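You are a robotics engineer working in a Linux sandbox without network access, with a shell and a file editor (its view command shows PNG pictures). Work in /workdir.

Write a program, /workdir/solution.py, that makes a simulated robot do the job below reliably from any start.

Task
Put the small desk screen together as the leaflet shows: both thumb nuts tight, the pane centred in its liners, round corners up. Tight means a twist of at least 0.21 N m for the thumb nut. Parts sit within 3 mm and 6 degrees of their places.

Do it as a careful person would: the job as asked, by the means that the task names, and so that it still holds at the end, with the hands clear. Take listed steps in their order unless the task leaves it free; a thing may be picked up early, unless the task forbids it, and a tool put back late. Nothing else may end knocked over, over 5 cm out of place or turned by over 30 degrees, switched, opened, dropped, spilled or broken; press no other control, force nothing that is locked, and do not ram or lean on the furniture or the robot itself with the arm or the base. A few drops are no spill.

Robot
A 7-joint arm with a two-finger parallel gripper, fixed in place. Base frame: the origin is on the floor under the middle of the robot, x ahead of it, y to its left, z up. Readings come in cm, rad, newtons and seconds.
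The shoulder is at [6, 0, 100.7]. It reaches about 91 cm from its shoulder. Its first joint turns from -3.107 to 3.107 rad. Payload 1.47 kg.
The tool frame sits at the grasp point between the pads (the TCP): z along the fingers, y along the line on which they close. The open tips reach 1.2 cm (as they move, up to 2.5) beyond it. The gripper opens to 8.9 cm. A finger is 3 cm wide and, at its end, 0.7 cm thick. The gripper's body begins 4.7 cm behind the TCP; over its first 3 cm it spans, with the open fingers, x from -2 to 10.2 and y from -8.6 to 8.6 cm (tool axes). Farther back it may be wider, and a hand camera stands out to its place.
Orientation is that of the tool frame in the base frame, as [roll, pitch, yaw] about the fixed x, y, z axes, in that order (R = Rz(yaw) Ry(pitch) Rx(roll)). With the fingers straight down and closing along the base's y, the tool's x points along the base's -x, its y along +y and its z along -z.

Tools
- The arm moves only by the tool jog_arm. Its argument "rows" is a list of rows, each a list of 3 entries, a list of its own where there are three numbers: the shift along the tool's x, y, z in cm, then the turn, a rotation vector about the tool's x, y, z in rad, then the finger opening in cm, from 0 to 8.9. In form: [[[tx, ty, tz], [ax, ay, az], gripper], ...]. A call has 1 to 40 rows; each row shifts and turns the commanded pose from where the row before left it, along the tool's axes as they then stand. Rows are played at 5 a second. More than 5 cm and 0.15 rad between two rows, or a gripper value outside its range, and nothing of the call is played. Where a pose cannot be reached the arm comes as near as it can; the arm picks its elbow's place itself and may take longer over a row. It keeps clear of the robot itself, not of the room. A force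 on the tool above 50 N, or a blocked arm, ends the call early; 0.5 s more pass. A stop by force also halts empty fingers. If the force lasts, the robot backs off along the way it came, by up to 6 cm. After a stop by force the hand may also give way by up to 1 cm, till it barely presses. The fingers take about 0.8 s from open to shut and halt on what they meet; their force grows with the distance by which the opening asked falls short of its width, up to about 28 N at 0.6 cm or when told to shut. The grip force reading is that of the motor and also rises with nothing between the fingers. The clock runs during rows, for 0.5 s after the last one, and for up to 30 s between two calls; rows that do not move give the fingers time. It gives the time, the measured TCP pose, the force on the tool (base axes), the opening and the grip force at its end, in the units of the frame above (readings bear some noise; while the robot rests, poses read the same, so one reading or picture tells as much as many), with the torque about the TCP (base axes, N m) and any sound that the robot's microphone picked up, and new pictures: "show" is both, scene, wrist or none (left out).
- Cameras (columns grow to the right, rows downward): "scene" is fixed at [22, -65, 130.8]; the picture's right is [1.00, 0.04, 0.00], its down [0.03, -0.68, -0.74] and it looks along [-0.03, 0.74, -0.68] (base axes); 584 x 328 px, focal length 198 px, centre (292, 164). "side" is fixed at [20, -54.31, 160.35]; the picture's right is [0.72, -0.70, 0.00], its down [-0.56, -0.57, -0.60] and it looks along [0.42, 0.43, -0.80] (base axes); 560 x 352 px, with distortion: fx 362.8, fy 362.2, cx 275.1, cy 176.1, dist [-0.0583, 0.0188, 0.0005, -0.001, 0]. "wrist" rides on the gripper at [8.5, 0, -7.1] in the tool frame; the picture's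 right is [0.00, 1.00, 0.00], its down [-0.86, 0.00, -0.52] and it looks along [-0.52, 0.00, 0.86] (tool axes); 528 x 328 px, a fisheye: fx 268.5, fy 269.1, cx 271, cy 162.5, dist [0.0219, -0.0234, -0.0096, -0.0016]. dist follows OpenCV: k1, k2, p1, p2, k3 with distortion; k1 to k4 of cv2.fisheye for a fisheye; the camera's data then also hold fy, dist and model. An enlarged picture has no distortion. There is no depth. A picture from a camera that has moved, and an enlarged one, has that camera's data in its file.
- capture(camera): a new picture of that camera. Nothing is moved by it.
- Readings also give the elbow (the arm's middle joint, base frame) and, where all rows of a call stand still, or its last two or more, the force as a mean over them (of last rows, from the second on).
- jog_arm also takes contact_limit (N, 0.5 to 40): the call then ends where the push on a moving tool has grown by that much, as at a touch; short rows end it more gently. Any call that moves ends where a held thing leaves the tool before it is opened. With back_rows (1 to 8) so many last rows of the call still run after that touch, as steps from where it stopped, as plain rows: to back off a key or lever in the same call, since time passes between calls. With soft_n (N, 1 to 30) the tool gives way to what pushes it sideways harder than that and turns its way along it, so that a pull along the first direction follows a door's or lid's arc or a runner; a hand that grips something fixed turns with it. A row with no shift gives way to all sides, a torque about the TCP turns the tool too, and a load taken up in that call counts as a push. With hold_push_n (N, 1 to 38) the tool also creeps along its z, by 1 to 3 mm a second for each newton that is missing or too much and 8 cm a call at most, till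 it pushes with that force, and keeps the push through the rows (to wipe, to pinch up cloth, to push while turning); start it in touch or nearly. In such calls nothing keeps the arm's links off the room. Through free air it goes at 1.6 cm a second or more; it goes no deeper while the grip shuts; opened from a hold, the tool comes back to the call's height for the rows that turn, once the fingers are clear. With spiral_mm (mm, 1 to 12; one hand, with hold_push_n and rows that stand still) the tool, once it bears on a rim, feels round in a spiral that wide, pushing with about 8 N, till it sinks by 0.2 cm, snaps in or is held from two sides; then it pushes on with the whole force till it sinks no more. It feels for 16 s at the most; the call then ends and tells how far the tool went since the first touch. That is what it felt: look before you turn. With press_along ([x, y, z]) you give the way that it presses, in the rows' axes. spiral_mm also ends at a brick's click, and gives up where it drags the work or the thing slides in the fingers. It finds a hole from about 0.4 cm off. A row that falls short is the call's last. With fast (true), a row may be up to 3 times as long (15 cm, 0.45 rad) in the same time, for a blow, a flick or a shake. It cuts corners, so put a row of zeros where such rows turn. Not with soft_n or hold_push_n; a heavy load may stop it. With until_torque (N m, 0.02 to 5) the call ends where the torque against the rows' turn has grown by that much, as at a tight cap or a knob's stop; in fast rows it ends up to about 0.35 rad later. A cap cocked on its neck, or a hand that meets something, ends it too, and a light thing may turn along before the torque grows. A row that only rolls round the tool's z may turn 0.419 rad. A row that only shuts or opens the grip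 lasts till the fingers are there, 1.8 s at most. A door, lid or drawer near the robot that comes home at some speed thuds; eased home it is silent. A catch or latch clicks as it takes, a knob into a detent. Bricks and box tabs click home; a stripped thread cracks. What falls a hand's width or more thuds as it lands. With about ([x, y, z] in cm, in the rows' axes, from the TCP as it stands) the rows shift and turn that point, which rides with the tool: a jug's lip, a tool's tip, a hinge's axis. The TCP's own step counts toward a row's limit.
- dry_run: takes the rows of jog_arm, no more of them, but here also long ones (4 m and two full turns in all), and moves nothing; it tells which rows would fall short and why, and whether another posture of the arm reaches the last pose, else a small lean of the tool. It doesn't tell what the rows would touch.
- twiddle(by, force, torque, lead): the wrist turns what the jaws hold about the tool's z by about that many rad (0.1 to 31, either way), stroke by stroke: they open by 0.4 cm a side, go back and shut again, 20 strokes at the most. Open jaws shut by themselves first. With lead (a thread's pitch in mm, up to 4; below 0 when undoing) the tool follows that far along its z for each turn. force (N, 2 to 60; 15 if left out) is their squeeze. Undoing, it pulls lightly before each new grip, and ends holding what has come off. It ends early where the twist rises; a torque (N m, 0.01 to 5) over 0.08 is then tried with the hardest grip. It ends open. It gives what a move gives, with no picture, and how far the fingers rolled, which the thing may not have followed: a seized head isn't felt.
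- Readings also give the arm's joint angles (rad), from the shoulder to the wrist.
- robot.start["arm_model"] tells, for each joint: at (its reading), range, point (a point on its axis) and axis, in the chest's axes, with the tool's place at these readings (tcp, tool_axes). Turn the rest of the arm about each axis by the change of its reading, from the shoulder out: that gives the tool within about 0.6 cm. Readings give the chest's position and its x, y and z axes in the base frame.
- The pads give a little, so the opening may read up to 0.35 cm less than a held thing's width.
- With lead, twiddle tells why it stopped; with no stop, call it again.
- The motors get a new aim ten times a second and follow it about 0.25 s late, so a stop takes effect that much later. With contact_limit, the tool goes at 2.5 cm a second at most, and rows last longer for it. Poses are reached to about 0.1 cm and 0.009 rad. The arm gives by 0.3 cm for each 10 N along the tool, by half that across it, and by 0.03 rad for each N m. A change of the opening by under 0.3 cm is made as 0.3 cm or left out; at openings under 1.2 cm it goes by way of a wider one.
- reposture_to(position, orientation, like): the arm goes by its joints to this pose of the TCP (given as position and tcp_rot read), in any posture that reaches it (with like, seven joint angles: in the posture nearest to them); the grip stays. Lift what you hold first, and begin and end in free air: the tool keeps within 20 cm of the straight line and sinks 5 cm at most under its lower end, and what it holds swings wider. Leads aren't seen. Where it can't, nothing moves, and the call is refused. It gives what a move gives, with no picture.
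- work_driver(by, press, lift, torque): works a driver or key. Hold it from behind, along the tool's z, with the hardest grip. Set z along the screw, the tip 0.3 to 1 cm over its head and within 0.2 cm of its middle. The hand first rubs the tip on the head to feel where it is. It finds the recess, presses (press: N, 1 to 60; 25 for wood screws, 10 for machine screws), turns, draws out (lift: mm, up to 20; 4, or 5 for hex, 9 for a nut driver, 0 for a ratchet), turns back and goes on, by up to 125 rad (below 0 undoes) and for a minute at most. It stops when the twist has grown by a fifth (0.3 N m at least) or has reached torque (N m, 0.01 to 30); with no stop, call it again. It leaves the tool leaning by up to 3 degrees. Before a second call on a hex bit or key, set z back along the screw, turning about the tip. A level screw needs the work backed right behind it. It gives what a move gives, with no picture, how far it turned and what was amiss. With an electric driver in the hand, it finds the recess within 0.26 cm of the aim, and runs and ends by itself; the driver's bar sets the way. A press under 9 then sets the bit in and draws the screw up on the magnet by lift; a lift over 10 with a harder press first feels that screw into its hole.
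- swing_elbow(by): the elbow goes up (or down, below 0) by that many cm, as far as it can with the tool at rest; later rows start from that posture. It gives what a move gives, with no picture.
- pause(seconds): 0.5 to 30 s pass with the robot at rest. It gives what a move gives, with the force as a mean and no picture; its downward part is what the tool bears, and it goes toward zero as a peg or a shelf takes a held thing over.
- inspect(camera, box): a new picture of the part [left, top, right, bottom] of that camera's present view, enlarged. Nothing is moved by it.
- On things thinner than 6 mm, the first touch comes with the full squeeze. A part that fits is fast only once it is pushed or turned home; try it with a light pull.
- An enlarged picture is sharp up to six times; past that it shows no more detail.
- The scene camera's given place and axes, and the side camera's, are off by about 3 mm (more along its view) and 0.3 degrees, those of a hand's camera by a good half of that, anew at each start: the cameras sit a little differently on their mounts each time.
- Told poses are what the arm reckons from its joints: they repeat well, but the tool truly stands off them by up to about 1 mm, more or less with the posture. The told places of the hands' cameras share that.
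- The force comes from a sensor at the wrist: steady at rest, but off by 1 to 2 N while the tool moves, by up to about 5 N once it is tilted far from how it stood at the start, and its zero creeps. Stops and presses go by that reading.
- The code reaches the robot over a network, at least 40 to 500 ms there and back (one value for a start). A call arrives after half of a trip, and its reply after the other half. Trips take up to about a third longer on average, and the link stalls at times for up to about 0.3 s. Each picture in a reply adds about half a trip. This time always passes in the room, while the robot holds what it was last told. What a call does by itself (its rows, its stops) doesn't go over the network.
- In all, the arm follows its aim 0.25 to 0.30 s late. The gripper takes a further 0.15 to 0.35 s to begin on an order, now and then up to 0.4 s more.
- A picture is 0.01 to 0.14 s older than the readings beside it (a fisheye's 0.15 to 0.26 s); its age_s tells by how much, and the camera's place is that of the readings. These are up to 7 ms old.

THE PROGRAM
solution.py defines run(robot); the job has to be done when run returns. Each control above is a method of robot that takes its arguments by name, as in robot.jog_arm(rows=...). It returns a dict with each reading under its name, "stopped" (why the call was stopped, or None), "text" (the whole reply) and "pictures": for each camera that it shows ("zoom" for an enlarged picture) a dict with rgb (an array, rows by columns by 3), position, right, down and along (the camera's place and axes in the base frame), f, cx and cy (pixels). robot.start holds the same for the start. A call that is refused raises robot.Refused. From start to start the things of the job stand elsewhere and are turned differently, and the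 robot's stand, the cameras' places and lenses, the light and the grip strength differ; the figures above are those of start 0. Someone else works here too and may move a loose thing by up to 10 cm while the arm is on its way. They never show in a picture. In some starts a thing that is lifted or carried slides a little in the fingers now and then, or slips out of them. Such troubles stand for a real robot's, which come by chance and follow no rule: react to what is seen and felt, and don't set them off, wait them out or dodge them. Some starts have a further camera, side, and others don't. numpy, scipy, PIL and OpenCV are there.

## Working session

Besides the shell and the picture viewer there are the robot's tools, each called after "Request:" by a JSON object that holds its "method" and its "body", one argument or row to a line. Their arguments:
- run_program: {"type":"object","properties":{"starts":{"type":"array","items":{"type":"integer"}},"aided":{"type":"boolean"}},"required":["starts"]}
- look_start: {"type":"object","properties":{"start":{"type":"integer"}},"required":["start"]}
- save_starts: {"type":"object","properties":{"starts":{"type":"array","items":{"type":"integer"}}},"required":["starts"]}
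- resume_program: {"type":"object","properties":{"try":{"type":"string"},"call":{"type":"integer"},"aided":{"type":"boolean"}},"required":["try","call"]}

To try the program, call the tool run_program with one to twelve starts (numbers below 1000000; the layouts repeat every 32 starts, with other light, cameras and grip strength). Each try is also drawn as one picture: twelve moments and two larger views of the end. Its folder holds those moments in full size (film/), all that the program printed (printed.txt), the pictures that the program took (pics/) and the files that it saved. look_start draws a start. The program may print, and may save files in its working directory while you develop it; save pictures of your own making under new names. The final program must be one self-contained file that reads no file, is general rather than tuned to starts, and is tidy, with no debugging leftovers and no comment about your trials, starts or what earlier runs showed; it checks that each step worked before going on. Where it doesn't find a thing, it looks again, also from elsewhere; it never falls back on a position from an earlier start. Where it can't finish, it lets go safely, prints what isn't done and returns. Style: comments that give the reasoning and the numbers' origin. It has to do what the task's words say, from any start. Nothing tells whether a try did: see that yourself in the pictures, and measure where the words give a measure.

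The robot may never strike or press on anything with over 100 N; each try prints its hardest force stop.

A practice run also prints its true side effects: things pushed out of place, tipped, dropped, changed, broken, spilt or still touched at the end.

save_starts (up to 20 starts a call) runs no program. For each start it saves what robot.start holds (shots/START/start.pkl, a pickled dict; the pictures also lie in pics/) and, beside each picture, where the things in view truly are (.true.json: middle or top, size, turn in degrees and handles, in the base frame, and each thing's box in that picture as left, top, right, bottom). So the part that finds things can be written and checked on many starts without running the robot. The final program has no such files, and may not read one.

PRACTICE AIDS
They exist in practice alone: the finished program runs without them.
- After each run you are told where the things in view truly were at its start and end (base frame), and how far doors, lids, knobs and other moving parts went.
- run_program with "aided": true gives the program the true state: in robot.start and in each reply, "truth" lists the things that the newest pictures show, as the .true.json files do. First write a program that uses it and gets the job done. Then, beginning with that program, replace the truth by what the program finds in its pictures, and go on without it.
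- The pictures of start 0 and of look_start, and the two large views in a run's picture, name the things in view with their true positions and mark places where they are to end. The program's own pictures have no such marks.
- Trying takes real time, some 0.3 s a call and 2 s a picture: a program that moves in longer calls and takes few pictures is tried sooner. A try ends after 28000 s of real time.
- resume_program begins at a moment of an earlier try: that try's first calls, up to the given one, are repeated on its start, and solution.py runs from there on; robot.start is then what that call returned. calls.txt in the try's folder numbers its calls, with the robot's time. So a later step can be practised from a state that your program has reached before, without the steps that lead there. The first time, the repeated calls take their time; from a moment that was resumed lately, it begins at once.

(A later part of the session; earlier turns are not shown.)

```bash
cd /workdir && cat src/c_arm.py; cat dev/drop2.py
```

```text
# ------------------------------------------------------------------ the arm

OPEN = 8.9


class Arm:
    """Moves the tool to poses of the base frame and takes pictures with the hand's camera."""

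    def __init__(self, robot):
        self.robot = robot
        self.opening = OPEN
        self.note(robot.start)
        self.aim = self.tool.copy()
        told = robot.start["pictures"]["wrist"]
        axes = np.array([told["right"], told["down"], told["along"]], float).T
        self.lens = Picture(told, pose(told["position"], rotvec(axes)))
        self.mount = inv(self.tool) @ self.lens.pose
        model = robot.start["arm_model"]
        joints, tcp = np.array(model["point"]), np.array(model["tcp"])
        self.shoulder = np.array(robot.start["chest position"]) + joints[1]
        self.span = norm(joints[3] - joints[1]) + norm(joints[5] - joints[3])
        wrist = np.array(model["tool_axes"]) @ (joints[5] - tcp)
        self.wrist_aside, self.wrist_back = norm(wrist[:2]), -wrist[2]

    def note(self, reply):
        self.reply = reply
        self.tool = np.eye(4)
        self.tool[:3, :3] = Rotation.from_euler("xyz", reply["tcp_rot"]).as_matrix()
        self.tool[:3, 3] = reply["position"]
        self.width = reply["width"]
        self.force = np.array(reply["wrist_force"], float)
        return reply

    def spare(self, T):
        """Reach left over at a pose (cm). The wrist circles the tool's axis, and takes the
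        place on that circle that is nearest to the shoulder."""
        s = carry(inv(T), self.shoulder)
        return self.span - np.hypot(norm(s[:2]) - self.wrist_aside, s[2] + self.wrist_back)

    def wind(self, T):
        """The last joint's angle from its end of travel, 0 to 2 pi. It is the side of the tool on
        which the elbow lies, and that stands about 25 cm above the shoulder."""
        elbow = carry(inv(T), self.shoulder + 25 * UP)
        return np.arctan2(elbow[1], elbow[0]) % FULL

    def bearing(self, T):
        return np.arctan2(T[1, 3] - self.shoulder[1], T[0, 3] - self.shoulder[0])

    def reaches(self, T, lift, spare=0.7):
        """Whether a pose, and the place `lift` above it, are in reach with room for corrections."""
        return min(self.spare(T), self.spare(raised(T, lift))) > spare

    def leaning(self, T, point, lift):
        """T leaned toward the robot about `point`, as little as its reach needs and 0.1 rad at most."""
        axis = pose(turn=UP * self.bearing(T))[:3, 1]
        poses = [swung(T, point, -axis * tilt) for tilt in np.arange(0, 0.101, 0.005)]
        return next((T for T in poses if self.reaches(T, lift, 0.45)), poses[-1])

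    def within_reach(self, T, spare):
        """T drawn in toward the robot, on its level, until that much reach is left over."""
        inward = pose(-0.1 * np.array([np.cos(self.bearing(T)), np.sin(self.bearing(T)), 0]))
        for _ in range(400):
            if self.spare(T) >= spare:
                break
            T = inward @ T
        return T

    def path(self, start, goal, step, wind=None):
        """Poses on the way to `goal`, straight as far as the reach allows, with a soft start and stop.

        The hand turns the way round that keeps the last joint in its range, or that arrives at
        `wind`. A small turn may overrun the range; the arm makes up for that with its elbow.
        """
        now = np.pi - self.reply["joint angles"][6]
        now += wrap(self.wind(start) - now)
        if wind is None:
            turn = wrap(self.wind(goal) - now)
            wind = now + turn if abs(turn) < 0.3 and abs(now + turn - np.pi) < np.pi + 0.3 else self.wind(goal)
        rough = wind - now + wrap(self.bearing(goal) - self.bearing(start))
        yaw = rough + wrap(heading(goal @ inv(start)) - rough)
        tilt = rotvec(inv(start) @ pose(turn=(0, 0, -yaw)) @ goal)
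        shift = goal[:3, 3] - start[:3, 3]
        # 0.11 rad a row, sped up by 0.3 in mid-way, stays under the limit of 0.15 rad.
        count = int(np.ceil(max(norm(shift) / step, (abs(yaw) + norm(tilt)) / 0.11, 1)))
        spare = min(1.0, self.spare(start), self.spare(goal)) - 0.05
        poses = []
        for t in np.arange(1, count + 1) / count:
            t -= 0.3 * np.sin(2 * np.pi * t) / (2 * np.pi)
            T = pose(turn=(0, 0, yaw * t)) @ start @ pose(turn=tilt * t)
            T[:3, 3] = start[:3, 3] + shift * t
            poses.append(self.within_reach(T, spare))
        return poses

    def play(self, poses, **options):
        """Plays a list of poses. True if all were played, False if a touch ended it."""
        for first in range(0, len(poses), 40):
            rows = []
            for T in poses[first:first + 40]:
                row = inv(self.aim) @ T
                rows.append([row[:3, 3].tolist(), rotvec(row).tolist(), self.opening])
                self.aim = T
            reply = self.note(self.robot.jog_arm(rows=rows, **options))
            if "out of reach" in reply["text"]:
                self.aim = self.tool.copy()
                raise Trouble("the arm fell short of a pose")
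            if reply["stopped"]:
                self.aim = self.tool.copy()
                if "left the tool" in reply["stopped"]:
                    raise Trouble("the part slipped out of the fingers")
                return False
        return True

    def move(self, goal, via=(), wind=None, guard=None):
        """A move through free air; with `guard` it is slow, and a push of that many N ends it."""
        options = {"contact_limit": guard} if guard else {}
        for T in [*via, goal]:
            if self.spare(T) < 0.15:
                raise Trouble("a pose is out of reach")
            poses = self.path(self.aim, T, 0.5 if guard else 3.0, wind)
            if not self.play(poses + poses[-1:] * (T is goal), **options):
                raise Trouble("a move was stopped: %s" % self.reply["stopped"])
        # Rows are relative, so keep the reckoned aim tied to the readings. These scatter round
        # the aim by up to 0.1 cm; only a part of so small a difference is taken over.
        off = inv(self.aim) @ self.tool
        part = 1.0 if norm(off[:3, 3]) > 0.25 or norm(rotvec(off)) > 0.02 else 0.25
        self.aim = self.aim @ pose(part * off[:3, 3], part * rotvec(off))

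    def settle(self, goal, point):
        """Comes closer to `goal` than a plain move: `point` (tool frame) to within 0.3 mm sideways.

        The arm ignores steps under 0.1 cm, so each correction is made as a hop from above.
        """
        wanted = carry(goal, point)
        self.move(raised(goal, 0.25), guard=8)
        self.play([pose(wanted - carry(raised(self.tool, -0.25), point)) @ raised(self.aim, -0.25)] * 2)
        for _ in range(3):
            miss, turn = wanted - carry(self.tool, point), rotvec(goal @ inv(self.tool))
            log('   settle', miss, np.degrees(turn))  # DEV
            if norm(miss[:2]) < 0.03 and abs(turn[2]) < 0.004:
                break
            aim = swung(pose(0.7 * miss) @ self.aim, wanted, 0.7 * turn)
            self.play([raised(aim, 0.25), aim, aim])

    def feel(self, depth, limit):
        """Goes down by `depth`, or until it is pushed back by `limit` N; short rows stop gently."""
        count = int(np.ceil(depth / 0.15))
        self.play([raised(self.aim, -depth * k / count) for k in range(1, count + 1)], contact_limit=limit)

    def grip(self, opening):
        self.opening = float(min(opening, OPEN))
        self.play([self.aim] * 2)
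        return self.width

    def rise(self, height, guard=None):
        """Goes straight up by `height`, or as far as the reach allows."""
        while height > 0.2 and self.spare(raised(self.aim, height)) < 0.3:
            height -= 0.2
        if height > 0.2:
            self.move(raised(self.aim, height), guard=guard)

    def unwind(self):
        """Moves close to the robot can wind the first and third joints up against each other, and a
        steep lean can flip the wrist. The arm then goes by its joints to a plain posture, high up."""
        angles = self.reply["joint angles"]
        if abs(angles[2]) < 1.3 and abs(angles[4]) < 1.8 and angles[5] > -0.3:
            return
        with contextlib.suppress(Trouble):
            self.rise(8)
            self.move(self.within_reach(raised(self.aim, self.shoulder[2] + 10 - self.aim[2, 3]), 20))
        bearing = self.bearing(self.tool)
        T = grasp(self.tool[:3, 3], bearing, OPEN)
        with contextlib.suppress(self.robot.Refused):
            self.note(self.robot.reposture_to(
                position=T[:3, 3].tolist(), like=[bearing, 0, 0, 1.8, 0, 1.5, 0],
                orientation=Rotation.from_matrix(T[:3, :3]).as_euler("xyz").tolist()))
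            self.aim = self.tool.copy()

    def calibrate(self):
        """Finds the camera's true place on the hand from the open fingers. True if they were seen well."""
        picture = Picture(self.robot.capture(camera="wrist")["pictures"]["wrist"], self.tool @ self.mount)
        fit = locate(finger_outline(self.width), [self.tool], [picture], grid(np.eye(3), (0.9, 0.9, 0.9), 0.1),
                     0.1, (0.3, 0.3, 0.3, 0.003, 0.003, 0.003))
        log('CAL', ps(inv(self.tool) @ fit.pose), fit.share)  # DEV
        if fit.share > 0.75:
            self.mount = inv(fit.pose) @ picture.pose
        return fit.share > 0.75

    def picture(self, points=None, blockers=()):
        """The hand camera's whole view, or the part of it round `points`, enlarged."""
        if points is None:
            data = self.robot.capture(camera="wrist")["pictures"]["wrist"]
        else:
            pixels = self.lens.project(points, self.tool @ self.mount)
            low, high = pixels.min(0), pixels.max(0)
            # 88 px is a sixth of the width, past which enlarging shows no more.
            half = np.clip((high - low).max() / 2, 44, self.lens.size.min() // 2)
            middle = np.clip((low + high) / 2, half, self.lens.size - half)
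            frame = [int(v) for v in (*(middle - half), *(middle + half))]
            data = self.robot.inspect(camera="wrist", box=frame)["pictures"]["zoom"]
        picture = Picture(data, self.tool @ self.mount, blockers)
        picture.tool, picture.width = self.tool, self.width  # DEV
        picture.cover(fingers(round(self.width, 1)), self.tool)
        return picture
TMAX=2600
def dev_extra(job,steps):
    p=np.array(job.robot.start['position']); rng=np.random.default_rng(int(abs(p@(100,1000,37))))
    arm,scene,hand=job.arm,job.scene,job.hand; armed=[False]; done=set(); play=arm.play; two=hand.two_views
    def play2(poses,**o):
        far=norm((poses[-1]-arm.aim)[:2,3])>6
        if not(armed[0] and far and scene.load and not o): return play(poses,**o)
        armed[0]=False; k=int(rng.integers(0,max(1,len(poses)-3))); rows=[]
        for i,T in enumerate(poses[:min(40,k+4)]):
            row=inv(arm.aim)@T; rows.append([row[:3,3].tolist(),rotvec(row).tolist(),arm.opening if i<k else arm.width+1.0]); arm.aim=T
        arm.note(job.robot.jog_arm(rows=rows)); arm.aim=arm.tool.copy()
        log('DROPPED',scene.load.shape.name,'row',k,'of',len(poses),'near',ps(arm.tool@inv(hand.hold)))
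        arm.note(job.robot.pause(seconds=1.5))
        r=job.robot.capture(camera='scene')
        for t in r.get('truth',[]):
            if scene.load.shape.name in str(t.get('name','')): log('   TRUTH',t)
        arm.opening=0
        with contextlib.suppress(Trouble): play([arm.aim]*2)
        raise Trouble('forced drop')
    def two2(*a,**k):
        if len(scene.mounted) not in done: done.add(len(scene.mounted)); armed[0]=True
        try: return two(*a,**k)
        finally: armed[0]=False
    arm.play=play2; hand.two_views=two2
    def nocheck(_): arm.rise(5); return True
    out=[]
    for name,put,check,seat,m in steps[:6]:
        if 'nut' in name: check=nocheck; m=[(NUT,raised(m[0][1],THREAD))]
        out.append((name,put,check,seat,m))
    return out
```

```bash
cd /workdir && for s in 164 173; do echo "=== $s"; grep -n 'Trouble:\|Stopped\|Error\|together\|turn up\|DROPPED\|TRUTH\|carry at' runs/035_start$s/log.txt | cut -c1-230 | head -70; done
```

```text
=== 164
20:   carry at 4
21:DROPPED clamp row 7 of 15 near [58.58, -7.67, 84.01] yaw -112.9 lean 0.3
23:   TRUTH {'name': 'screen clamp', 'centre': [70.1, 31.7, 78.6], 'size': [3.4, 9.4, 6.4], 'yaw': -81.0, 'tilt': 0, 'foot_top_z': [75.4, 81.8]}
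24:   TRUTH {'name': 'clamp liner', 'centre': [60.0, 33.4, 77.6], 'size': [2.2, 1.9, 4.5], 'yaw': -75.0, 'tilt': 0, 'foot_top_z': [75.4, 79.9]}
25:   TRUTH {'name': 'screen clamp', 'centre': [68.8, 6.9, 77.4], 'size': [3.4, 9.4, 6.4], 'yaw': 62.0, 'tilt': 91, 'foot_top_z': [75.7, 79.2]}
26:   TRUTH {'name': 'clamp liner', 'centre': [60.3, 28.4, 77.6], 'size': [2.2, 1.9, 4.5], 'yaw': -107.0, 'tilt': 0, 'foot_top_z': [75.4, 79.9]}
27:Trouble: forced drop.
61:   turn up [64.41, 5.64, 77.51] yaw -117.7 lean 91.7 tool [71.3, 6.12, 79.08] yaw -124.7 lean 163.6 -> [49.42, 5.76, 78.66] yaw 90.0 lean 104.8
65:   carry at 4
75:   carry at 2
97:Trouble: the clamp is not where it was seen.
111:   carry at 2
112:DROPPED clamp row 1 of 10 near [66.1, 14.46, 83.06] yaw -115.6 lean 0.3
114:   TRUTH {'name': 'screen clamp', 'centre': [69.2, 23.6, 78.6], 'size': [3.4, 9.4, 6.4], 'yaw': -116.0, 'tilt': 0, 'foot_top_z': [75.4, 81.8]}
115:   TRUTH {'name': 'clamp liner', 'centre': [60.0, 33.4, 77.6], 'size': [2.2, 1.9, 4.5], 'yaw': -75.0, 'tilt': 0, 'foot_top_z': [75.4, 79.9]}
116:   TRUTH {'name': 'screen clamp', 'centre': [58.5, -18.6, 79.0], 'size': [3.4, 9.4, 6.4], 'yaw': -117.0, 'tilt': 0, 'foot_top_z': [75.8, 82.2]}
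117:   TRUTH {'name': 'clamp liner', 'centre': [60.3, 28.4, 77.6], 'size': [2.2, 1.9, 4.5], 'yaw': -107.0, 'tilt': 0, 'foot_top_z': [75.4, 79.9]}
118:Trouble: forced drop.
132:   carry at 2
155:   carry at 2
156:DROPPED thumb nut row 7 of 25 near [58.92, 3.4, 80.06] yaw 162.5 lean 0.3
158:   TRUTH {'name': 'thumb nut', 'centre': [60.5, 22.9, 76.2], 'size': [2.8, 2.8, 1.6], 'yaw': -87.0, 'tilt': 0, 'foot_top_z': [75.4, 77.0]}
159:   TRUTH {'name': 'thumb nut', 'centre': [59.5, 7.8, 75.8], 'size': [2.8, 2.8, 1.6], 'yaw': -46.0, 'tilt': 0, 'foot_top_z': [75.0, 76.6]}
160:Trouble: forced drop.
175:   carry at 2
194:   carry at 2
195:DROPPED thumb nut row 8 of 16 near [65.1, 6.37, 82.15] yaw -131.4 lean 0.3
197:   TRUTH {'name': 'thumb nut', 'centre': [66.4, 12.1, 75.8], 'size': [2.8, 2.8, 1.6], 'yaw': -67.0, 'tilt': 180, 'foot_top_z': [75.0, 76.6]}
198:   TRUTH {'name': 'thumb nut', 'centre': [55.5, -17.1, 78.1], 'size': [2.8, 2.8, 1.6], 'yaw': 109.0, 'tilt': 0, 'foot_top_z': [77.3, 78.9]}
199:Trouble: forced drop.
209:   turn up [66.4, 12.1, 76.58] yaw -54.3 lean 179.5 tool [65.52, 12.14, 77.86] yaw 61.0 lean 179.5 -> [51.06, -0.13, 77.9] yaw -180.0 lean 179.5
213:   carry at 2
218:   turn up [52.21, -0.3, 76.59] yaw 32.8 lean 179.6 tool [52.24, -1.6, 77.95] yaw -88.8 lean 124.0 -> [51.94, -1.96, 77.72] yaw -90.0 lean 145.7
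222:   carry at 2
228:   turn up [51.93, -3.39, 76.35] yaw 7.5 lean 90.0 tool [51.72, -5.61, 78.1] yaw -102.7 lean 121.8 -> [51.94, -2.37, 77.23] yaw -90.0 lean 147.9
232:   carry at 2
242:   carry at 2
526:Trouble: the thumb nut does not go in.
529:   carry at 2
531:   carry at 2
533:   carry at 2
535:   carry at 2
537:   carry at 2
540:   carry at 2
555:   carry at 2
834:Trouble: the thumb nut does not go in.
837:   carry at 2
839:   carry at 2
842:   carry at 2
857:   carry at 2
1147:Trouble: the thumb nut does not go in.
1150:   carry at 2
1152:   carry at 2
1155:   carry at 2
1171:   carry at 2
1442:    if o.get('t',0)>globals().get('TMAX',1500): raise RuntimeError('dev time limit')
1444:RuntimeError: dev time limit
=== 173
20:   carry at 4
21:DROPPED clamp row 12 of 24 near [67.19, -3.43, 84.01] yaw 159.7 lean 0.2
23:   TRUTH {'name': 'screen clamp', 'centre': [63.4, 31.6, 78.6], 'size': [3.4, 9.4, 6.4], 'yaw': -86.0, 'tilt': 0, 'foot_top_z': [75.4, 81.8]}
24:   TRUTH {'name': 'clamp liner', 'centre': [53.5, 34.2, 77.6], 'size': [2.2, 1.9, 4.5], 'yaw': -80.0, 'tilt': 0, 'foot_top_z': [75.4, 79.9]}
25:   TRUTH {'name': 'screen clamp', 'centre': [73.2, 2.1, 76.6], 'size': [3.4, 9.4, 6.4], 'yaw': -17.0, 'tilt': 91, 'foot_top_z': [74.9, 78.4]}
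26:   TRUTH {'name': 'clamp liner', 'centre': [53.3, 29.2, 77.6], 'size': [2.2, 1.9, 4.5], 'yaw': -112.0, 'tilt': 0, 'foot_top_z': [75.4, 79.9]}
27:Trouble: forced drop.
39:   turn up [71.21, 6.28, 76.48] yaw 161.8 lean 91.2 tool [72.54, -0.19, 77.92] yaw -5.9 lean 179.1 -> [46.69, -9.2, 78.08] yaw -180.0 lean 178.5
43:   carry at 4
49:   turn up [43.19, -3.34, 76.97] yaw 179.1 lean 93.7 tool [46.67, -9.12, 78.85] yaw -177.6 lean 145.5 -> [46.97, -9.9, 78.4] yaw -135.0 lean 120.8
53:Trouble: the part slipped out of the fingers.
130:   carry at 4
204:Trouble: the arm fell short of a pose.
264:Trouble: the arm fell short of a pose.
322:Trouble: the arm fell short of a pose.
325:Trouble: the arm fell short of a pose.
328:Trouble: the arm fell short of a pose.
331:Trouble: the arm fell short of a pose.
334:Trouble: the arm fell short of a pose.
337:Trouble: the arm fell short of a pose.
340:Trouble: the arm fell short of a pose.
343:Trouble: the arm fell short of a pose.
345:Stopped: the arm fell short of a pose. Not done: clamp 2, thumb nut 1, thumb nut 2, liner 1, liner 2.
```

```bash
cd /workdir && sed -n 205,300p runs/035_start164/log.txt | cut -c1-200; ls runs/035_start164 | head; ls runs/035_start164/*.png runs/035_start164/*.jpg 2>/dev/null| wc -l
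```

```text
FIT 78 liner liner [59.97, 33.43, 75.22] yaw 105.1 lean 0.1 share 0.87
FIT 78 liner liner [60.21, 28.41, 75.18] yaw 72.7 lean 0.1 share 0.84
FIT 79 examine thumb nut [66.4, 12.1, 76.58] yaw -54.3 lean 179.5 share 0.91
FIT 80 examine thumb nut [66.4, 12.1, 76.58] yaw -54.3 lean 179.5 share 0.91
   turn up [66.4, 12.1, 76.58] yaw -54.3 lean 179.5 tool [65.52, 12.14, 77.86] yaw 61.0 lean 179.5 -> [51.06, -0.13, 77.9] yaw -180.0 lean 179.5
  #242 jog_ n=10 {'contact_limit': 8} t=786.4 p=[65.46, 12.1, 82.91] F=[-0.1, 0.2, 0.2] T=[-0.03, -0.04, -0.01] w=4.16 g=0.1 q3,7=-0.1,0.4,0.4 
  #244 jog_ n=12 {'contact_limit': 6} t=791.5 p=[65.47, 12.14, 77.88] F=[-0.3, 0.1, 0.1] T=[-0.02, -0.06, -0.01] w=4.16 g=0.1 q3,7=-0.1,0.4,0.4 
  #246 jog_ n=9 {'contact_limit': 12} t=800.7 p=[65.49, 12.15, 81.34] F=[-0.5, 0.1, -3.4] T=[-0.35, 0.03, 0.04] w=3.08 g=27.7 q3,7=-0.1,0.4,0.4 
   carry at 2
  #248 jog_ n=3 {'contact_limit': 8} t=805.1 p=[51.03, -0.13, 79.95] F=[0.1, -0.6, -1.9] T=[-0.1, 0.0, -0.09] w=3.04 g=28.0 q3,7=-0.4,0.4,0.1 
  #249 jog_ n=21 {'contact_limit': 4} t=808.2 p=[51.07, -0.16, 78.84] F=[0.1, -0.5, 0.3] T=[0.01, -0.02, -0.02] w=3.01 g=28.1 q3,7=-0.4,0.4,0.1 ["stopped in row 11: the force on the tool changed by as
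FIT 81 examine thumb nut [52.21, -0.3, 76.59] yaw 32.8 lean 179.6 share 0.88
FIT 82 examine thumb nut [52.21, -0.3, 76.59] yaw 32.8 lean 179.6 share 0.88
   turn up [52.21, -0.3, 76.59] yaw 32.8 lean 179.6 tool [52.24, -1.6, 77.95] yaw -88.8 lean 124.0 -> [51.94, -1.96, 77.72] yaw -90.0 lean 145.7
  #258 jog_ n=10 {'contact_limit': 8} t=836.5 p=[52.19, -1.62, 82.97] F=[-0.5, 0.1, -0.1] T=[0.0, -0.06, -0.03] w=4.25 g=0.0 q3,7=0.3,-0.8,-2.7 
  #260 jog_ n=12 {'contact_limit': 6} t=841.6 p=[52.23, -1.6, 77.93] F=[-0.3, -0.1, -0.1] T=[0.03, -0.04, -0.02] w=4.25 g=0.1 q3,7=0.2,-0.7,-2.8 
  #262 jog_ n=9 {'contact_limit': 12} t=846.6 p=[52.2, -1.59, 81.55] F=[-0.4, 0.0, -0.8] T=[0.03, -0.05, -0.03] w=2.68 g=28.2 q3,7=0.3,-0.8,-2.7 
   carry at 2
  #264 jog_ n=3 {'contact_limit': 8} t=852.6 p=[51.96, -1.97, 79.85] F=[0.1, 0.2, -0.4] T=[-0.01, 0.0, -0.03] w=2.68 g=28.0 q3,7=1.4,-1.3,-1.8 
  #265 jog_ n=21 {'contact_limit': 4} t=856.8 p=[52.02, -1.99, 77.94] F=[-0.3, 0.5, 0.6] T=[0.01, -0.03, -0.02] w=2.68 g=28.3 q3,7=1.4,-1.2,-1.8 ["stopped in row 16: the force on the tool changed by a
  #270 repo n=0  t=869.9 p=[44.35, -1.74, 111.92] F=[-0.1, 0.0, 0.1] T=[-0.02, -0.03, -0.01] w=1.51 g=0.1 q3,7=-0.0,-0.0,0.0 
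FIT 83 examine thumb nut [51.93, -3.39, 76.35] yaw 7.5 lean 90.0 share 0.90
FIT 84 examine thumb nut [51.93, -3.39, 76.35] yaw 7.5 lean 90.0 share 0.90
   turn up [51.93, -3.39, 76.35] yaw 7.5 lean 90.0 tool [51.72, -5.61, 78.1] yaw -102.7 lean 121.8 -> [51.94, -2.37, 77.23] yaw -90.0 lean 147.9
  #276 jog_ n=10 {'contact_limit': 8} t=892.4 p=[51.72, -5.63, 83.06] F=[-0.4, 0.2, 0.1] T=[-0.02, -0.04, -0.02] w=4.25 g=0.0 q3,7=1.5,-1.8,-1.8 
  #278 jog_ n=12 {'contact_limit': 6} t=897.5 p=[51.72, -5.56, 78.17] F=[-0.4, 0.1, 0.1] T=[-0.01, -0.04, -0.02] w=4.25 g=0.1 q3,7=1.5,-1.9,-1.9 
  #280 jog_ n=9 {'contact_limit': 12} t=902.5 p=[51.73, -5.57, 81.71] F=[-0.3, 0.1, -0.8] T=[0.0, -0.05, -0.03] w=2.75 g=28.2 q3,7=1.5,-1.8,-1.8 
   carry at 2
  #282 jog_ n=3 {'contact_limit': 8} t=908.7 p=[51.89, -2.42, 79.31] F=[0.2, 0.2, -0.3] T=[-0.01, 0.0, -0.05] w=2.75 g=28.0 q3,7=2.5,-2.2,-0.6 
  #283 jog_ n=21 {'contact_limit': 4} t=912.3 p=[51.92, -2.34, 77.89] F=[-0.1, -0.2, 0.7] T=[0.0, 0.0, -0.03] w=2.75 g=27.7 q3,7=2.5,-2.2,-0.6 ["stopped in row 13: the force on the tool changed by as 
  #288 repo n=0  t=924.9 p=[44.37, -1.95, 111.9] F=[0.0, 0.2, 0.2] T=[-0.04, -0.02, -0.02] w=1.48 g=0.1 q3,7=-0.0,-0.0,0.0 
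FIT 85 examine thumb nut [51.83, -4.2, 75.06] yaw -4.5 lean 0.4 share 0.87
FIT 86 examine thumb nut [51.83, -4.2, 75.06] yaw -4.5 lean 0.4 share 0.87
  #294 jog_ n=13 {'contact_limit': 8} t=942.5 p=[51.76, -4.19, 81.37] F=[-0.1, 0.2, 0.2] T=[-0.04, -0.03, -0.01] w=3.96 g=0.0 q3,7=-0.3,0.2,0.0 
FIT 87 thumb nut thumb nut [51.84, -4.22, 75.04] yaw -4.5 lean 0.1 share 0.94
  #297 jog_ n=9 {'contact_limit': 6} t=947.7 p=[51.81, -4.23, 77.88] F=[0.0, 0.3, 0.3] T=[-0.06, -0.02, -0.02] w=3.96 g=0.1 q3,7=-0.3,0.2,0.1 
  #299 jog_ n=3 {'contact_limit': 12} t=951.3 p=[51.78, -4.22, 78.84] F=[-0.3, 0.1, -0.6] T=[-0.03, -0.06, -0.01] w=2.68 g=27.4 q3,7=-0.3,0.2,0.1 
   carry at 2
FIT 88 at_clamp clamp [64.78, 0.72, 75.69] yaw -117.8 lean 0.3 share 0.59
FIT 89 at_clamp clamp [64.78, 0.72, 75.69] yaw -117.8 lean 0.3 share 0.59
   vs expected [-0.08, 0.22, -0.13] yaw -1.0 lean 0.1
FIT 90 at_stud stud [64.67, 0.68, 75.66] yaw -117.8 lean 0.2 share 0.79
FIT 91 at_stud stud [64.67, 0.68, 75.66] yaw -117.8 lean 0.2 share 0.79
   vs expected [0.09, -0.07, -0.03] yaw -0.0 lean 0.1
FIT 92 held thumb nut [63.17, -1.93, 83.12] yaw -117.0 lean 0.6 share 0.94
   in hand change [-0.02 -0.01  0.02] [ 0.14 -0.23 -0.  ]
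  #307 jog_ n=10 {'contact_limit': 8} t=968.8 p=[64.69, 0.62, 81.55] F=[0.0, 0.0, -0.4] T=[-0.01, -0.02, -0.02] w=2.68 g=28.1 q3,7=-0.5,0.6,-2.4 
   settle [ 0.    0.02 -0.04] [-0.03  0.13 -0.01]
  #309 jog_ n=12 {'contact_limit': 4} t=972.7 p=[64.71, 0.71, 80.82] F=[-0.9, 0.3, 0.3] T=[-0.03, -0.02, -0.01] w=2.68 g=27.5 q3,7=-0.5,0.6,-2.4 ["stopped in row 7: the force on the tool changed by as
TOUCH left 0.78 [-0.9  0.3  0.3]
  #310 jog_ n=9 {'contact_limit': 4} t=974.4 p=[64.72, 0.71, 80.83] F=[-0.9, 0.3, 0.2] T=[-0.04, -0.04, -0.02] w=2.68 g=28.1 q3,7=-0.5,0.6,-2.4 ["stopped in row 4: the force on the tool changed by as 
TOUCH left 0.79 [-0.9  0.3  0.2]
  HOP [-0.  0.] left 0.79
  #311 jog_ n=3 {'contact_limit': 20} t=976.1 p=[64.74, 0.68, 81.42] F=[-0.3, 0.2, -0.5] T=[-0.04, -0.06, -0.02] w=2.68 g=27.5 q3,7=-0.5,0.6,-2.4 
FIT 93 held thumb nut [64.74, 0.7, 78.53] yaw -117.8 lean 0.2 share 0.98
   in hand change [ 0.04  0.   -0.05] [ 0.    0.28 -0.  ]
  #314 jog_ n=2 {'contact_limit': 8} t=980.0 p=[64.77, 0.59, 81.58] F=[-0.1, 0.1, -0.4] T=[-0.03, -0.03, -0.02] w=2.68 g=28.3 q3,7=-0.5,0.6,-2.4 
   settle [-0.    0.08 -0.01] [-0.29 -0.26 -0.01]
   settle [ 0.02 -0.01 -0.01] [ 0.28 -0.05 -0.01]
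  #317 jog_ n=12 {'contact_limit': 4} t=985.2 p=[64.8, 0.64, 80.88] F=[0.0, 0.2, 0.4] T=[-0.05, -0.04, -0.02] w=2.68 g=27.6 q3,7=-0.5,0.6,-2.4 ["stopped in row 5: the force on the tool changed by as m
TOUCH left 0.79 [0.  0.2 0.4]
  #318 jog_ n=9 {'contact_limit': 4} t=986.9 p=[64.79, 0.65, 80.88] F=[-0.1, 0.2, 0.6] T=[-0.04, -0.04, -0.02] w=2.68 g=28.0 q3,7=-0.5,0.6,-2.4 ["stopped in row 4: the force on the tool changed by as 
TOUCH left 0.79 [-0.1  0.2  0.6]
  HOP [-0.   0.1] left 0.79
  #319 jog_ n=3 {'contact_limit': 20} t=988.6 p=[64.76, 0.68, 81.42] F=[-0.2, 0.2, -0.3] T=[-0.04, -0.05, -0.02] w=2.68 g=28.1 q3,7=-0.5,0.6,-2.4 
FIT 94 held thumb nut [64.73, 0.7, 78.54] yaw -117.8 lean 0.2 share 0.99
   in hand change [-0.01 -0.    0.01] [0.06 0.01 0.  ]
  #322 jog_ n=2 {'contact_limit': 8} t=992.4 p=[64.64, 0.73, 81.56] F=[-0.1, 0.1, -0.4] T=[-0.02, -0.03, -0.02] w=2.68 g=27.8 q3,7=-0.5,0.6,-2.4 
   settle [0.   0.01 0.  ] [ 0.23 -0.01 -0.01]
  #324 jog_ n=12 {'contact_limit': 4} t=996.3 p=[64.64, 0.7, 80.66] F=[0.4, 0.1, 0.6] T=[-0.03, -0.01, -0.02] w=2.68 g=27.5 q3,7=-0.5,0.6,-2.4 ["stopped in row 7: the force on the tool changed by as m
TOUCH left 0.58 [0.4 0.1 0.6]
  #325 jog_ n=8 {'contact_limit': 4} t=998.2 p=[64.65, 0.72, 80.65] F=[-0.6, -0.2, 1.4] T=[-0.05, 0.0, -0.01] w=2.68 g=28.2 q3,7=-0.5,0.6,-2.4 ["stopped in row 4: the force on the tool changed by as m
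TOUCH left 0.57 [-0.6 -0.2  1.4]
  HOP [-0.  -0.1] left 0.57
  #326 jog_ n=3 {'contact_limit': 20} t=999.9 p=[64.57, 0.68, 81.31] F=[-0.2, 0.2, -0.3] T=[-0.03, -0.04, -0.02] w=2.68 g=27.8 q3,7=-0.5,0.6,-2.4 
FIT 95 held thumb nut [64.54, 0.69, 78.43] yaw -117.8 lean 0.3 share 0.97
   in hand change [ 0.01  0.   -0.01] [-0.03 -0.03 -0.  ]
  #329 jog_ n=2 {'contact_limit': 8} t=1003.7 p=[64.63, 0.52, 81.6] F=[-0.2, 0.3, -0.4] T=[-0.05, -0.05, -0.02] w=2.68 g=27.8 q3,7=-0.5,0.6,-2.4 
   settle [-0.01  0.03  0.05] [-0.4   0.23 -0.01]
   settle [-0.02 -0.02  0.05] [ 0.22 -0.1  -0.01]
  #332 jog_ n=12 {'contact_limit': 4} t=1009.3 p=[64.67, 0.64, 80.64] F=[-0.6, 0.4, 1.4] T=[-0.02, -0.02, -0.02] w=2.68 g=28.1 q3,7=-0.5,0.6,-2.4 ["stopped in row 7: the force on the tool changed by a
TOUCH left 0.55 [-0.6  0.4  1.4]
  #333 jog_ n=8 {'contact_limit': 4} t=1011.2 p=[64.65, 0.64, 80.64] F=[-0.5, 0.7, 1.1] T=[-0.03, -0.03, -0.02] w=2.68 g=27.8 q3,7=-0.5,0.6,-2.4 ["stopped in row 4: the force on the tool changed by as
TOUCH left 0.55 [-0.5  0.7  1.1]
  HOP [0.1 0. ] left 0.55
  #334 jog_ n=3 {'contact_limit': 20} t=1012.9 p=[64.69, 0.56, 81.29] F=[-0.2, 0.1, -0.4] T=[-0.02, -0.05, -0.02] w=2.68 g=27.7 q3,7=-0.5,0.6,-2.4 
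FIT 96 held thumb nut [64.66, 0.58, 78.42] yaw -117.8 lean 0.3 share 0.98
   in hand change [-0.01 -0.    0.01] [0.02 0.01 0.01]
  #337 jog_ n=2 {'contact_limit': 8} t=1016.7 p=[64.74, 0.67, 81.57] F=[-0.3, 0.1, -0.4] T=[-0.02, -0.07, -0.02] w=2.68 g=27.7 q3,7=-0.5,0.6,-2.4 
   settle [ 0.05  0.02 -0.01] [-0.34 -0.25 -0.01]
   settle [-0.03 -0.01 -0.02] [ 0.01  0.41 -0.01]
   settle [0.03 0.03 0.02] [ 0.23 -0.03 -0.02]
  #342 jog_ n=12 {'contact_limit': 4} t=1025.6 p=[64.83, 0.81, 80.86] F=[0.0, 0.2, 0.7] T=[-0.04, -0.05, -0.01] w=2.68 g=28.0 q3,7=-0.5,0.6,-2.4 ["stopped in row 7: the force on the tool changed by as
TOUCH left 0.78 [0.  0.2 0.7]
  #343 jog_ n=9 {'contact_limit': 4} t=1027.4 p=[64.83, 0.81, 80.86] F=[0.0, 0.2, 0.6] T=[-0.04, -0.04, -0.02] w=2.68 g=28.4 q3,7=-0.5,0.6,-2.4 ["stopped in row 3: the force on the tool changed by as 
TOUCH left 0.78 [0.  0.2 0.6]
calls.txt
film
film.png
log.txt
o000_foot plate.jpg
o001_foot plate.jpg
o002_tray.jpg
o003_tray.jpg
o004_pane.jpg
o005_pane.jpg
228
```

```bash
cd /workdir && sed -n 28,60p runs/035_start173/log.txt | cut -c1-330; echo ...; sed -n 196,206p runs/035_start173/log.txt | cut -c1-700;  sed -n 318,330p runs/035_start173/log.txt | cut -c1-700
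```

```text
t: 82.6 | position: [65.19, -8.73, 87.34] | tcp_rot: [3.14, -0.004, 1.218] | wrist_force: [0.0, 0.1, -0.2] | mean force: [-0.17, 0.14, -0.33] | wrist_torque: [0.0, 0.0, 0.0] | width: 0.0 | grip_force: 21.3 | joint angles: [-0.3, 0.524, 0.188, 1.613, -0.108, 1.012, -1.299] | elbow: [24.49, -4.7, 123.49] | joints allow a turn abou
FIT 12 foot plate foot plate [59.55, -7.09, 75.24] yaw 123.5 lean 0.1 share 0.99
FIT 13 tray tray [59.73, 25.68, 74.18] yaw 88.1 lean 0.0 share 0.97
FIT 14 clamp clamp [60.18, 31.38, 75.39] yaw -86.1 lean 0.0 share 0.94
FIT 14 clamp clamp [71.81, 32.28, 75.24] yaw 94.4 lean 0.1 share 0.72
FIT 15 thumb nut thumb nut [53.16, 23.69, 75.35] yaw 0.0 lean 0.0 share 0.96
FIT 15 thumb nut thumb nut [53.0, 18.48, 75.34] yaw 0.0 lean 0.0 share 0.94
FIT 16 liner liner [53.5, 34.21, 75.31] yaw 100.5 lean 0.1 share 0.88
FIT 16 liner liner [53.32, 29.19, 75.28] yaw 68.2 lean 0.0 share 0.85
FIT 17 examine clamp [71.21, 6.28, 76.48] yaw 161.8 lean 91.2 share 0.86
FIT 18 examine clamp [71.21, 6.28, 76.48] yaw 161.8 lean 91.2 share 0.86
   turn up [71.21, 6.28, 76.48] yaw 161.8 lean 91.2 tool [72.54, -0.19, 77.92] yaw -5.9 lean 179.1 -> [46.69, -9.2, 78.08] yaw -180.0 lean 178.5
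  #45 jog_ n=10 {'contact_limit': 8} t=148.1 p=[72.54, -0.15, 82.92] F=[0.2, 0.2, 0.1] T=[-0.01, 0.02, 0.01] w=5.45 g=0.1 q3,7=-0.0,0.0,0.3 
  #47 jog_ n=12 {'contact_limit': 6} t=152.7 p=[72.56, -0.14, 77.86] F=[0.1, 0.1, 0.2] T=[-0.01, 0.0, 0.0] w=5.47 g=0.1 q3,7=-0.0,0.0,0.3 
  #49 jog_ n=17 {'contact_limit': 12} t=159.7 p=[72.57, -0.21, 85.8] F=[0.4, 0.1, -1.7] T=[-0.02, 0.03, 0.0] w=4.05 g=25.9 q3,7=-0.0,0.0,0.3 
   carry at 4
  #52 jog_ n=6 {'contact_limit': 8} t=166.2 p=[46.64, -9.17, 84.56] F=[-0.5, 0.3, -1.4] T=[-0.04, -0.1, 0.0] w=4.05 g=25.4 q3,7=-0.2,0.0,-0.2 
  #53 jog_ n=40 {'contact_limit': 4} t=175.0 p=[46.56, -9.16, 78.55] F=[0.0, 0.1, -1.7] T=[-0.02, -0.02, 0.0] w=4.05 g=24.7 q3,7=-0.2,0.0,-0.2 
  #54 jog_ n=10 {'contact_limit': 4} t=177.1 p=[46.55, -9.15, 77.89] F=[0.1, -0.1, -0.2] T=[0.03, 0.0, -0.01] w=4.0 g=25.4 q3,7=-0.2,0.0,-0.2 ["stopped in row 6: the force on the tool changed by as much as was asked; the commanded pose now lies on the row's line, as far along as the tool got"]
FIT 19 examine clamp [43.19, -3.34, 76.97] yaw 179.1 lean 93.7 share 0.92
FIT 20 examine clamp [43.19, -3.34, 76.97] yaw 179.1 lean 93.7 share 0.92
   turn up [43.19, -3.34, 76.97] yaw 179.1 lean 93.7 tool [46.67, -9.12, 78.85] yaw -177.6 lean 145.5 -> [46.97, -9.9, 78.4] yaw -135.0 lean 120.8
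  #63 jog_ n=9 {'contact_limit': 8} t=213.3 p=[46.66, -9.16, 83.79] F=[-0.2, -0.2, 0.2] T=[0.03, -0.06, -0.03] w=5.53 g=0.0 q3,7=-0.4,0.2,-0.1 
  #65 jog_ n=11 {'contact_limit': 6} t=217.8 p=[46.65, -9.07, 78.81] F=[0.1, 0.4, -0.3] T=[-0.04, 0.01, 0.02] w=5.53 g=0.1 q3,7=-0.4,0.2,-0.0 
  #67 jog_ n=17 {'contact_limit': 12} t=223.9 p=[46.64, -9.09, 86.34] F=[-0.1, -0.5, -0.4] T=[0.06, 0.0, -0.06] w=1.95 g=1.5 q3,7=-0.4,0.3,-0.0 ['heard: thud', 'stopped in row 15: the held thing left the tool; the commanded pose is now the measured one']
Trouble: the part slipped out of the fingers.
t: 223.9 | position: [46.64, -9.09, 86.34] | tcp_rot: [3.129, 0.606, -0.01] | wrist_force: [-0.1, -0.5, -0.4] | wrist_torque: [0.06, 0.0, -0.06] | width: 1.95 | grip_force: 1.5 | joint angles: [-0.379, 0.445, 0.251, 1.775, -0.182, 1.543, -0.049] | elbow: [22.51, -5.07, 125.0] | joints allow a turn about the tool's z of: [3.316, 
FIT 21 foot plate foot plate [59.53, -7.05, 75.23] yaw 123.4 lean 0.1 share 0.99
FIT 22 tray tray [59.76, 25.99, 74.93] yaw 88.2 lean 0.0 share 0.98
FIT 23 clamp clamp [60.22, 31.37, 75.39] yaw -86.1 lean 0.0 share 0.90
FIT 23 clamp clamp [50.12, 16.04, 75.52] yaw -47.8 lean 0.1 share 0.31
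FIT 24 thumb nut thumb nut [53.19, 23.7, 75.34] yaw 0.0 lean 0.0 share 0.95
FIT 24 thumb nut thumb nut [53.01, 18.5, 75.35] yaw 8.2 lean 0.0 share 0.94
...
  #223 jog_ n=3 {'contact_limit': 8} t=1304.2 p=[62.82, 66.3, 85.87] F=[0.3, 0.2, 0.0] T=[0.01, 0.03, -0.01] w=1.48 g=0.0 q3,7=0.8,0.2,-0.1 
  #227 jog_ n=4 {'contact_limit': 8} t=1309.6 p=[51.53, 74.53, 85.89] F=[0.1, 0.0, -0.3] T=[0.06, -0.01, -0.01] w=1.48 g=0.0 q3,7=1.1,-0.1,0.2 
FIT 110 examine clamp [61.28, 75.86, 75.12] yaw -0.5 lean 1.9 share 0.52
FIT 111 examine clamp [61.28, 75.86, 75.12] yaw -0.5 lean 1.9 share 0.52
FIT 112 hunt clamp [61.41, 77.01, 77.27] yaw -167.9 lean 137.8 share 0.81
FIT 112 hunt clamp [62.06, 80.12, 83.29] yaw -0.6 lean 99.7 share 0.72
  #231 jog_ n=5 {'contact_limit': 8} t=1345.2 p=[61.13, 68.81, 84.87] F=[0.0, -0.1, -0.2] T=[0.06, -0.02, -0.02] w=1.48 g=0.1 q3,7=0.8,0.3,-0.1 
  #234 jog_ n=40  t=1353.2 p=[33.34, 39.07, 86.86] F=[0.4, -0.2, 0.0] T=[0.0, -0.05, -0.02] w=1.48 g=0.0 q3,7=1.4,-1.4,2.2 ['out of reach, approached as far as the arm can: row 26 (row 26: the arm is stretched; short by 0.1 cm and 0.105 rad)']
Trouble: the arm fell short of a pose.
t: 1353.2 | position: [33.34, 39.07, 86.86] | tcp_rot: [-3.128, -1.201, -1.651] | wrist_force: [0.4, -0.2, 0.0] | wrist_torque: [0.0, -0.05, -0.02] | width: 1.48 | grip_force: 0.0 | joint angles: [1.379, 1.552, -1.396, 0.38, 0.559, 2.498, 2.22] | elbow: [16.71, 27.81, 100.3] | out of reach, approached as far as the arm can: row 26 (row 26: the arm is stretched; short by 0.1 cm and 0.105 rad) | joints allow a turn about the tool's z of: [0.873, -5.585] | chest position: [0.01, -0.0, 100.68] | chest axes: [[1.0, -0.0001, -0.0002], [0.0001, 1.0, 0.0001], [0.0002, -0.0001, 1.0]]
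  #237 repo n=0  t=1363.7 p=[17.68, 16.87, 111.83] F=[0.2, 0.0, -0.2] T=[0.0, 0.03, 0.0] w=8.88 g=0.1 q3,7=0.9,0.0,-0.0 
FIT 182 hunt clamp [61.73, 85.7, 75.46] yaw -179.0 lean 3.2 share 0.69
FIT 182 hunt clamp [61.82, 73.58, 75.31] yaw -0.0 lean 3.3 share 0.63
  #352 jog_ n=6 {'contact_limit': 8} t=2172.7 p=[60.68, 68.17, 84.6] F=[-0.1, 0.2, 0.4] T=[-0.02, 0.0, -0.06] w=1.48 g=0.1 q3,7=0.7,0.9,-1.0 
  #357 jog_ n=40  t=2187.0 p=[28.85, 34.49, 98.24] F=[0.2, 0.5, -0.1] T=[-0.05, -0.06, 0.0] w=1.48 g=0.0 q3,7=1.2,-1.6,2.5 ["out of reach, approached as far as the arm can: row 31 (row 31: the arm would meet the robot's body; short by 1.1 cm and 0.14 rad)"]
Trouble: the arm fell short of a pose.
t: 2187.0 | position: [28.85, 34.49, 98.24] | tcp_rot: [-3.135, -1.306, -2.309] | wrist_force: [0.2, 0.5, -0.1] | wrist_torque: [-0.05, -0.06, 0.0] | width: 1.48 | grip_force: 0.0 | joint angles: [1.232, 1.431, -1.63, 0.478, 0.892, 2.997, 2.457] | elbow: [20.61, 25.6, 105.1] | out of reach, approached as far as the arm can: row 31 (row 31: the arm would meet the robot's body; short by 1.1 cm and 0.14 rad) | joints allow a turn about the tool's z of: [0.0, -0.175] | chest position: [-0.01, 0.01, 100.68] | chest axes: [[1.0, -0.0001, 0.0], [0.0001, 1.0, 0.0], [0.0, 0.0, 1.0]]
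  #359 jog_ n=3  t=2189.7 p=[28.86, 34.46, 98.33] F=[0.2, 0.0, 0.4] T=[0.03, -0.12, -0.02] w=2.48 g=0.0 q3,7=1.2,-1.6,2.5 ["out of reach, approached as far as the arm can: row 1 (row 1: the arm would meet the robot's body; short by 1.7 cm and 0.0 rad)"]
Trouble: the arm fell short of a pose.
t: 2189.7 | position: [28.86, 34.46, 98.33] | tcp_rot: [3.14, -1.304, -2.3] | wrist_force: [0.2, 0.0, 0.4] | wrist_torque: [0.03, -0.12, -0.02] | width: 2.48 | grip_force: 0.0 | joint angles: [1.23, 1.428, -1.628, 0.476, 0.894, 2.997, 2.461] | elbow: [20.59, 25.5, 105.2] | out of reach, approached as far as the arm can: row 1 (row 1: the arm would meet the robot's body; short by 1.7 cm and 0.0 rad) | joints allow a turn about the tool's z of: [0.0, 0.0] | chest position: [-0.01, 0.01, 100.68] | chest axes: [[1.0, 0.0, 0.0], [0.0, 1.0, 0.0], [0.0, 0.0, 1.0]]
  #361 jog_ n=3  t=2192.4 p=[28.86, 34.46, 98.32] F=[0.5, 0.0, 0.1] T=[-0.01, -0.08, -0.05] w=3.48 g=0.0 q3,7=1.2,-1.6,2.5 ["out of reach, approached as far as the arm can: row 1 (row 1: the arm would meet the robot's body; short by 1.8 cm and 0.0 rad)"]
Trouble: the arm fell short of a pose.
t: 2192.4 | position: [28.86, 34.46, 98.32] | tcp_rot: [3.14, -1.305, -2.302] | wrist_force: [0.5, 0.0, 0.1] | wrist_torque: [-0.01, -0.08, -0.05] | width: 3.48 | grip_force: 0.0 | joint angles: [1.23, 1.428, -1.628, 0.478, 0.894, 2.997, 2.461] | elbow: [20.59, 25.5, 105.2] | out of reach, approached as far as the arm can: row 1 (row 1: the arm would meet the robot's body; short by 1.8 cm and 0.0 rad) | joints allow a turn about the tool's z of: [0.0, 0.0] | chest position: [-0.01, 0.01, 100.68] | chest axes: [[1.0, 0.0, 0.0], [0.0, 1.0, 0.0], [0.0, 0.0, 1.0]]
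  #363 jog_ n=3  t=2195.1 p=[28.86, 34.46, 98.32] F=[0.4, -0.2, 0.6] T=[0.06, -0.14, -0.05] w=4.47 g=0.1 q3,7=1.2,-1.6,2.5 ["out of reach, approached as far as the arm can: row 1 (row 1: the arm would meet the robot's body; short by 1.8 cm and 0.0 rad)"]
```

```bash
cd /workdir && cat dev/mont.py | head -30; python3 dev/mont.py a.png 420 035_start164:88,89,90,91,93,96; grep -n 'FIT.*tray\|FIT.*foot plate\|PLACED\|rolls' runs/035_start164/log.txt | cut -c1-160
```

```text
import sys,glob,cv2,numpy as np
# mont.py out size RUN:n RUN:n ...
out,size=sys.argv[1],int(sys.argv[2]); ims=[]
for a in sys.argv[3:]:
    r,ns=a.split(':')
    for n in ns.split(','):
        im=cv2.imread(glob.glob(f'/workdir/runs/{r}/o{int(n):03d}_*.jpg')[0]); h,w=im.shape[:2]; c=np.zeros((size,size,3),np.uint8)
        k=size/max(h,w); im=cv2.resize(im,None,fx=k,fy=k,interpolation=cv2.INTER_AREA); c[:im.shape[0],:im.shape[1]]=im[:size,:size]; ims.append(c)
cols=min(len(ims),max(1,1600//size))
while len(ims)%cols: ims.append(np.zeros_like(ims[0]))
cv2.imwrite(out,np.vstack([np.hstack(ims[i:i+cols]) for i in range(0,len(ims),cols)]))
2:FIT 0 foot plate foot plate [63.03, -9.61, 74.98] yaw -116.9 lean 0.0 share 0.90
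3:FIT 1 foot plate foot plate [62.96, -9.75, 75.16] yaw -117.0 lean 0.1 share 0.93
4:FIT 2 tray tray [66.94, 26.03, 74.6] yaw 92.8 lean 0.0 share 0.86
5:FIT 3 tray tray [66.49, 25.93, 73.88] yaw 92.7 lean 0.1 share 0.97
29:FIT 12 foot plate foot plate [62.96, -9.76, 75.19] yaw -117.0 lean 0.1 share 0.92
30:FIT 13 tray tray [66.86, 25.76, 74.89] yaw 92.8 lean 0.1 share 0.97
76:FIT 36 at_foot plate foot plate [63.12, -9.71, 75.06] yaw -116.9 lean 0.2 share 0.96
77:FIT 37 at_foot plate foot plate [63.12, -9.71, 75.06] yaw -116.9 lean 0.2 share 0.96
90:   rolls {0: np.float64(0.89), -0.08: np.float64(0.63), 0.08: np.float64(0.55)}
91:   PLACED off [-0.01, 0.07, 0.1] yaw 0.3 lean 0.6
92:FIT 41 at_foot plate foot plate [63.11, -9.71, 75.1] yaw -117.0 lean 0.1 share 0.97
99:FIT 43 foot plate foot plate [63.04, -9.67, 75.23] yaw -116.7 lean 0.1 share 0.92
100:FIT 44 tray tray [66.86, 25.74, 74.86] yaw 92.9 lean 0.1 share 0.98
120:FIT 49 foot plate foot plate [62.99, -9.64, 75.21] yaw -116.8 lean 0.2 share 0.92
121:FIT 50 tray tray [66.82, 25.43, 74.11] yaw 92.9 lean 0.1 share 0.97
133:FIT 55 at_foot plate foot plate [63.06, -9.75, 75.13] yaw -117.2 lean 0.1 share 0.82
134:FIT 56 at_foot plate foot plate [63.06, -9.75, 75.13] yaw -117.2 lean 0.1 share 0.82
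147:   rolls {0: np.float64(0.92), -0.08: np.float64(0.5), 0.08: np.float64(0.53)}
148:   PLACED off [-0.03, 0.04, 0.05] yaw 0.1 lean 0.6
149:FIT 60 at_foot plate foot plate [63.14, -9.71, 75.1] yaw -116.9 lean 0.1 share 0.86
162:FIT 62 foot plate foot plate [63.03, -9.7, 75.12] yaw -116.8 lean 0.3 share 0.92
163:FIT 63 tray tray [66.86, 25.39, 74.1] yaw 92.8 lean 0.1 share 0.97
201:FIT 75 foot plate foot plate [63.05, -9.7, 75.22] yaw -116.9 lean 0.4 share 0.92
202:FIT 76 tray tray [66.83, 25.43, 74.09] yaw 92.9 lean 0.1 share 0.97
530:FIT 116 tray tray [66.01, 23.18, 72.81] yaw 93.8 lean 0.0 share 0.13
532:FIT 117 tray tray [60.36, -2.71, 75.31] yaw 63.1 lean 0.1 share 0.62
534:FIT 118 tray tray [52.96, 13.22, 74.85] yaw 90.7 lean 0.0 share 0.81
536:FIT 119 tray tray [53.3, 13.0, 75.19] yaw 90.5 lean 0.2 share 0.83
543:FIT 121 foot plate foot plate [63.08, -9.69, 75.27] yaw -116.9 lean 0.5 share 0.90
544:FIT 122 tray tray [53.02, 13.1, 74.23] yaw 90.6 lean 0.0 share 0.82
838:FIT 156 tray tray [53.05, 12.95, 75.11] yaw 90.6 lean 0.1 share 0.81
845:FIT 158 foot plate foot plate [63.1, -9.68, 75.21] yaw -116.8 lean 0.6 share 0.89
846:FIT 159 tray tray [53.34, 13.22, 75.15] yaw 90.7 lean 0.0 share 0.84
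1151:FIT 193 tray tray [53.32, 12.93, 75.15] yaw 90.7 lean 0.0 share 0.82
1158:FIT 195 foot plate foot plate [63.06, -9.66, 75.18] yaw -116.9 lean 0.7 share 0.91
1160:FIT 196 tray tray [53.28, 13.22, 75.18] yaw 90.9 lean 0.1 share 0.84
```

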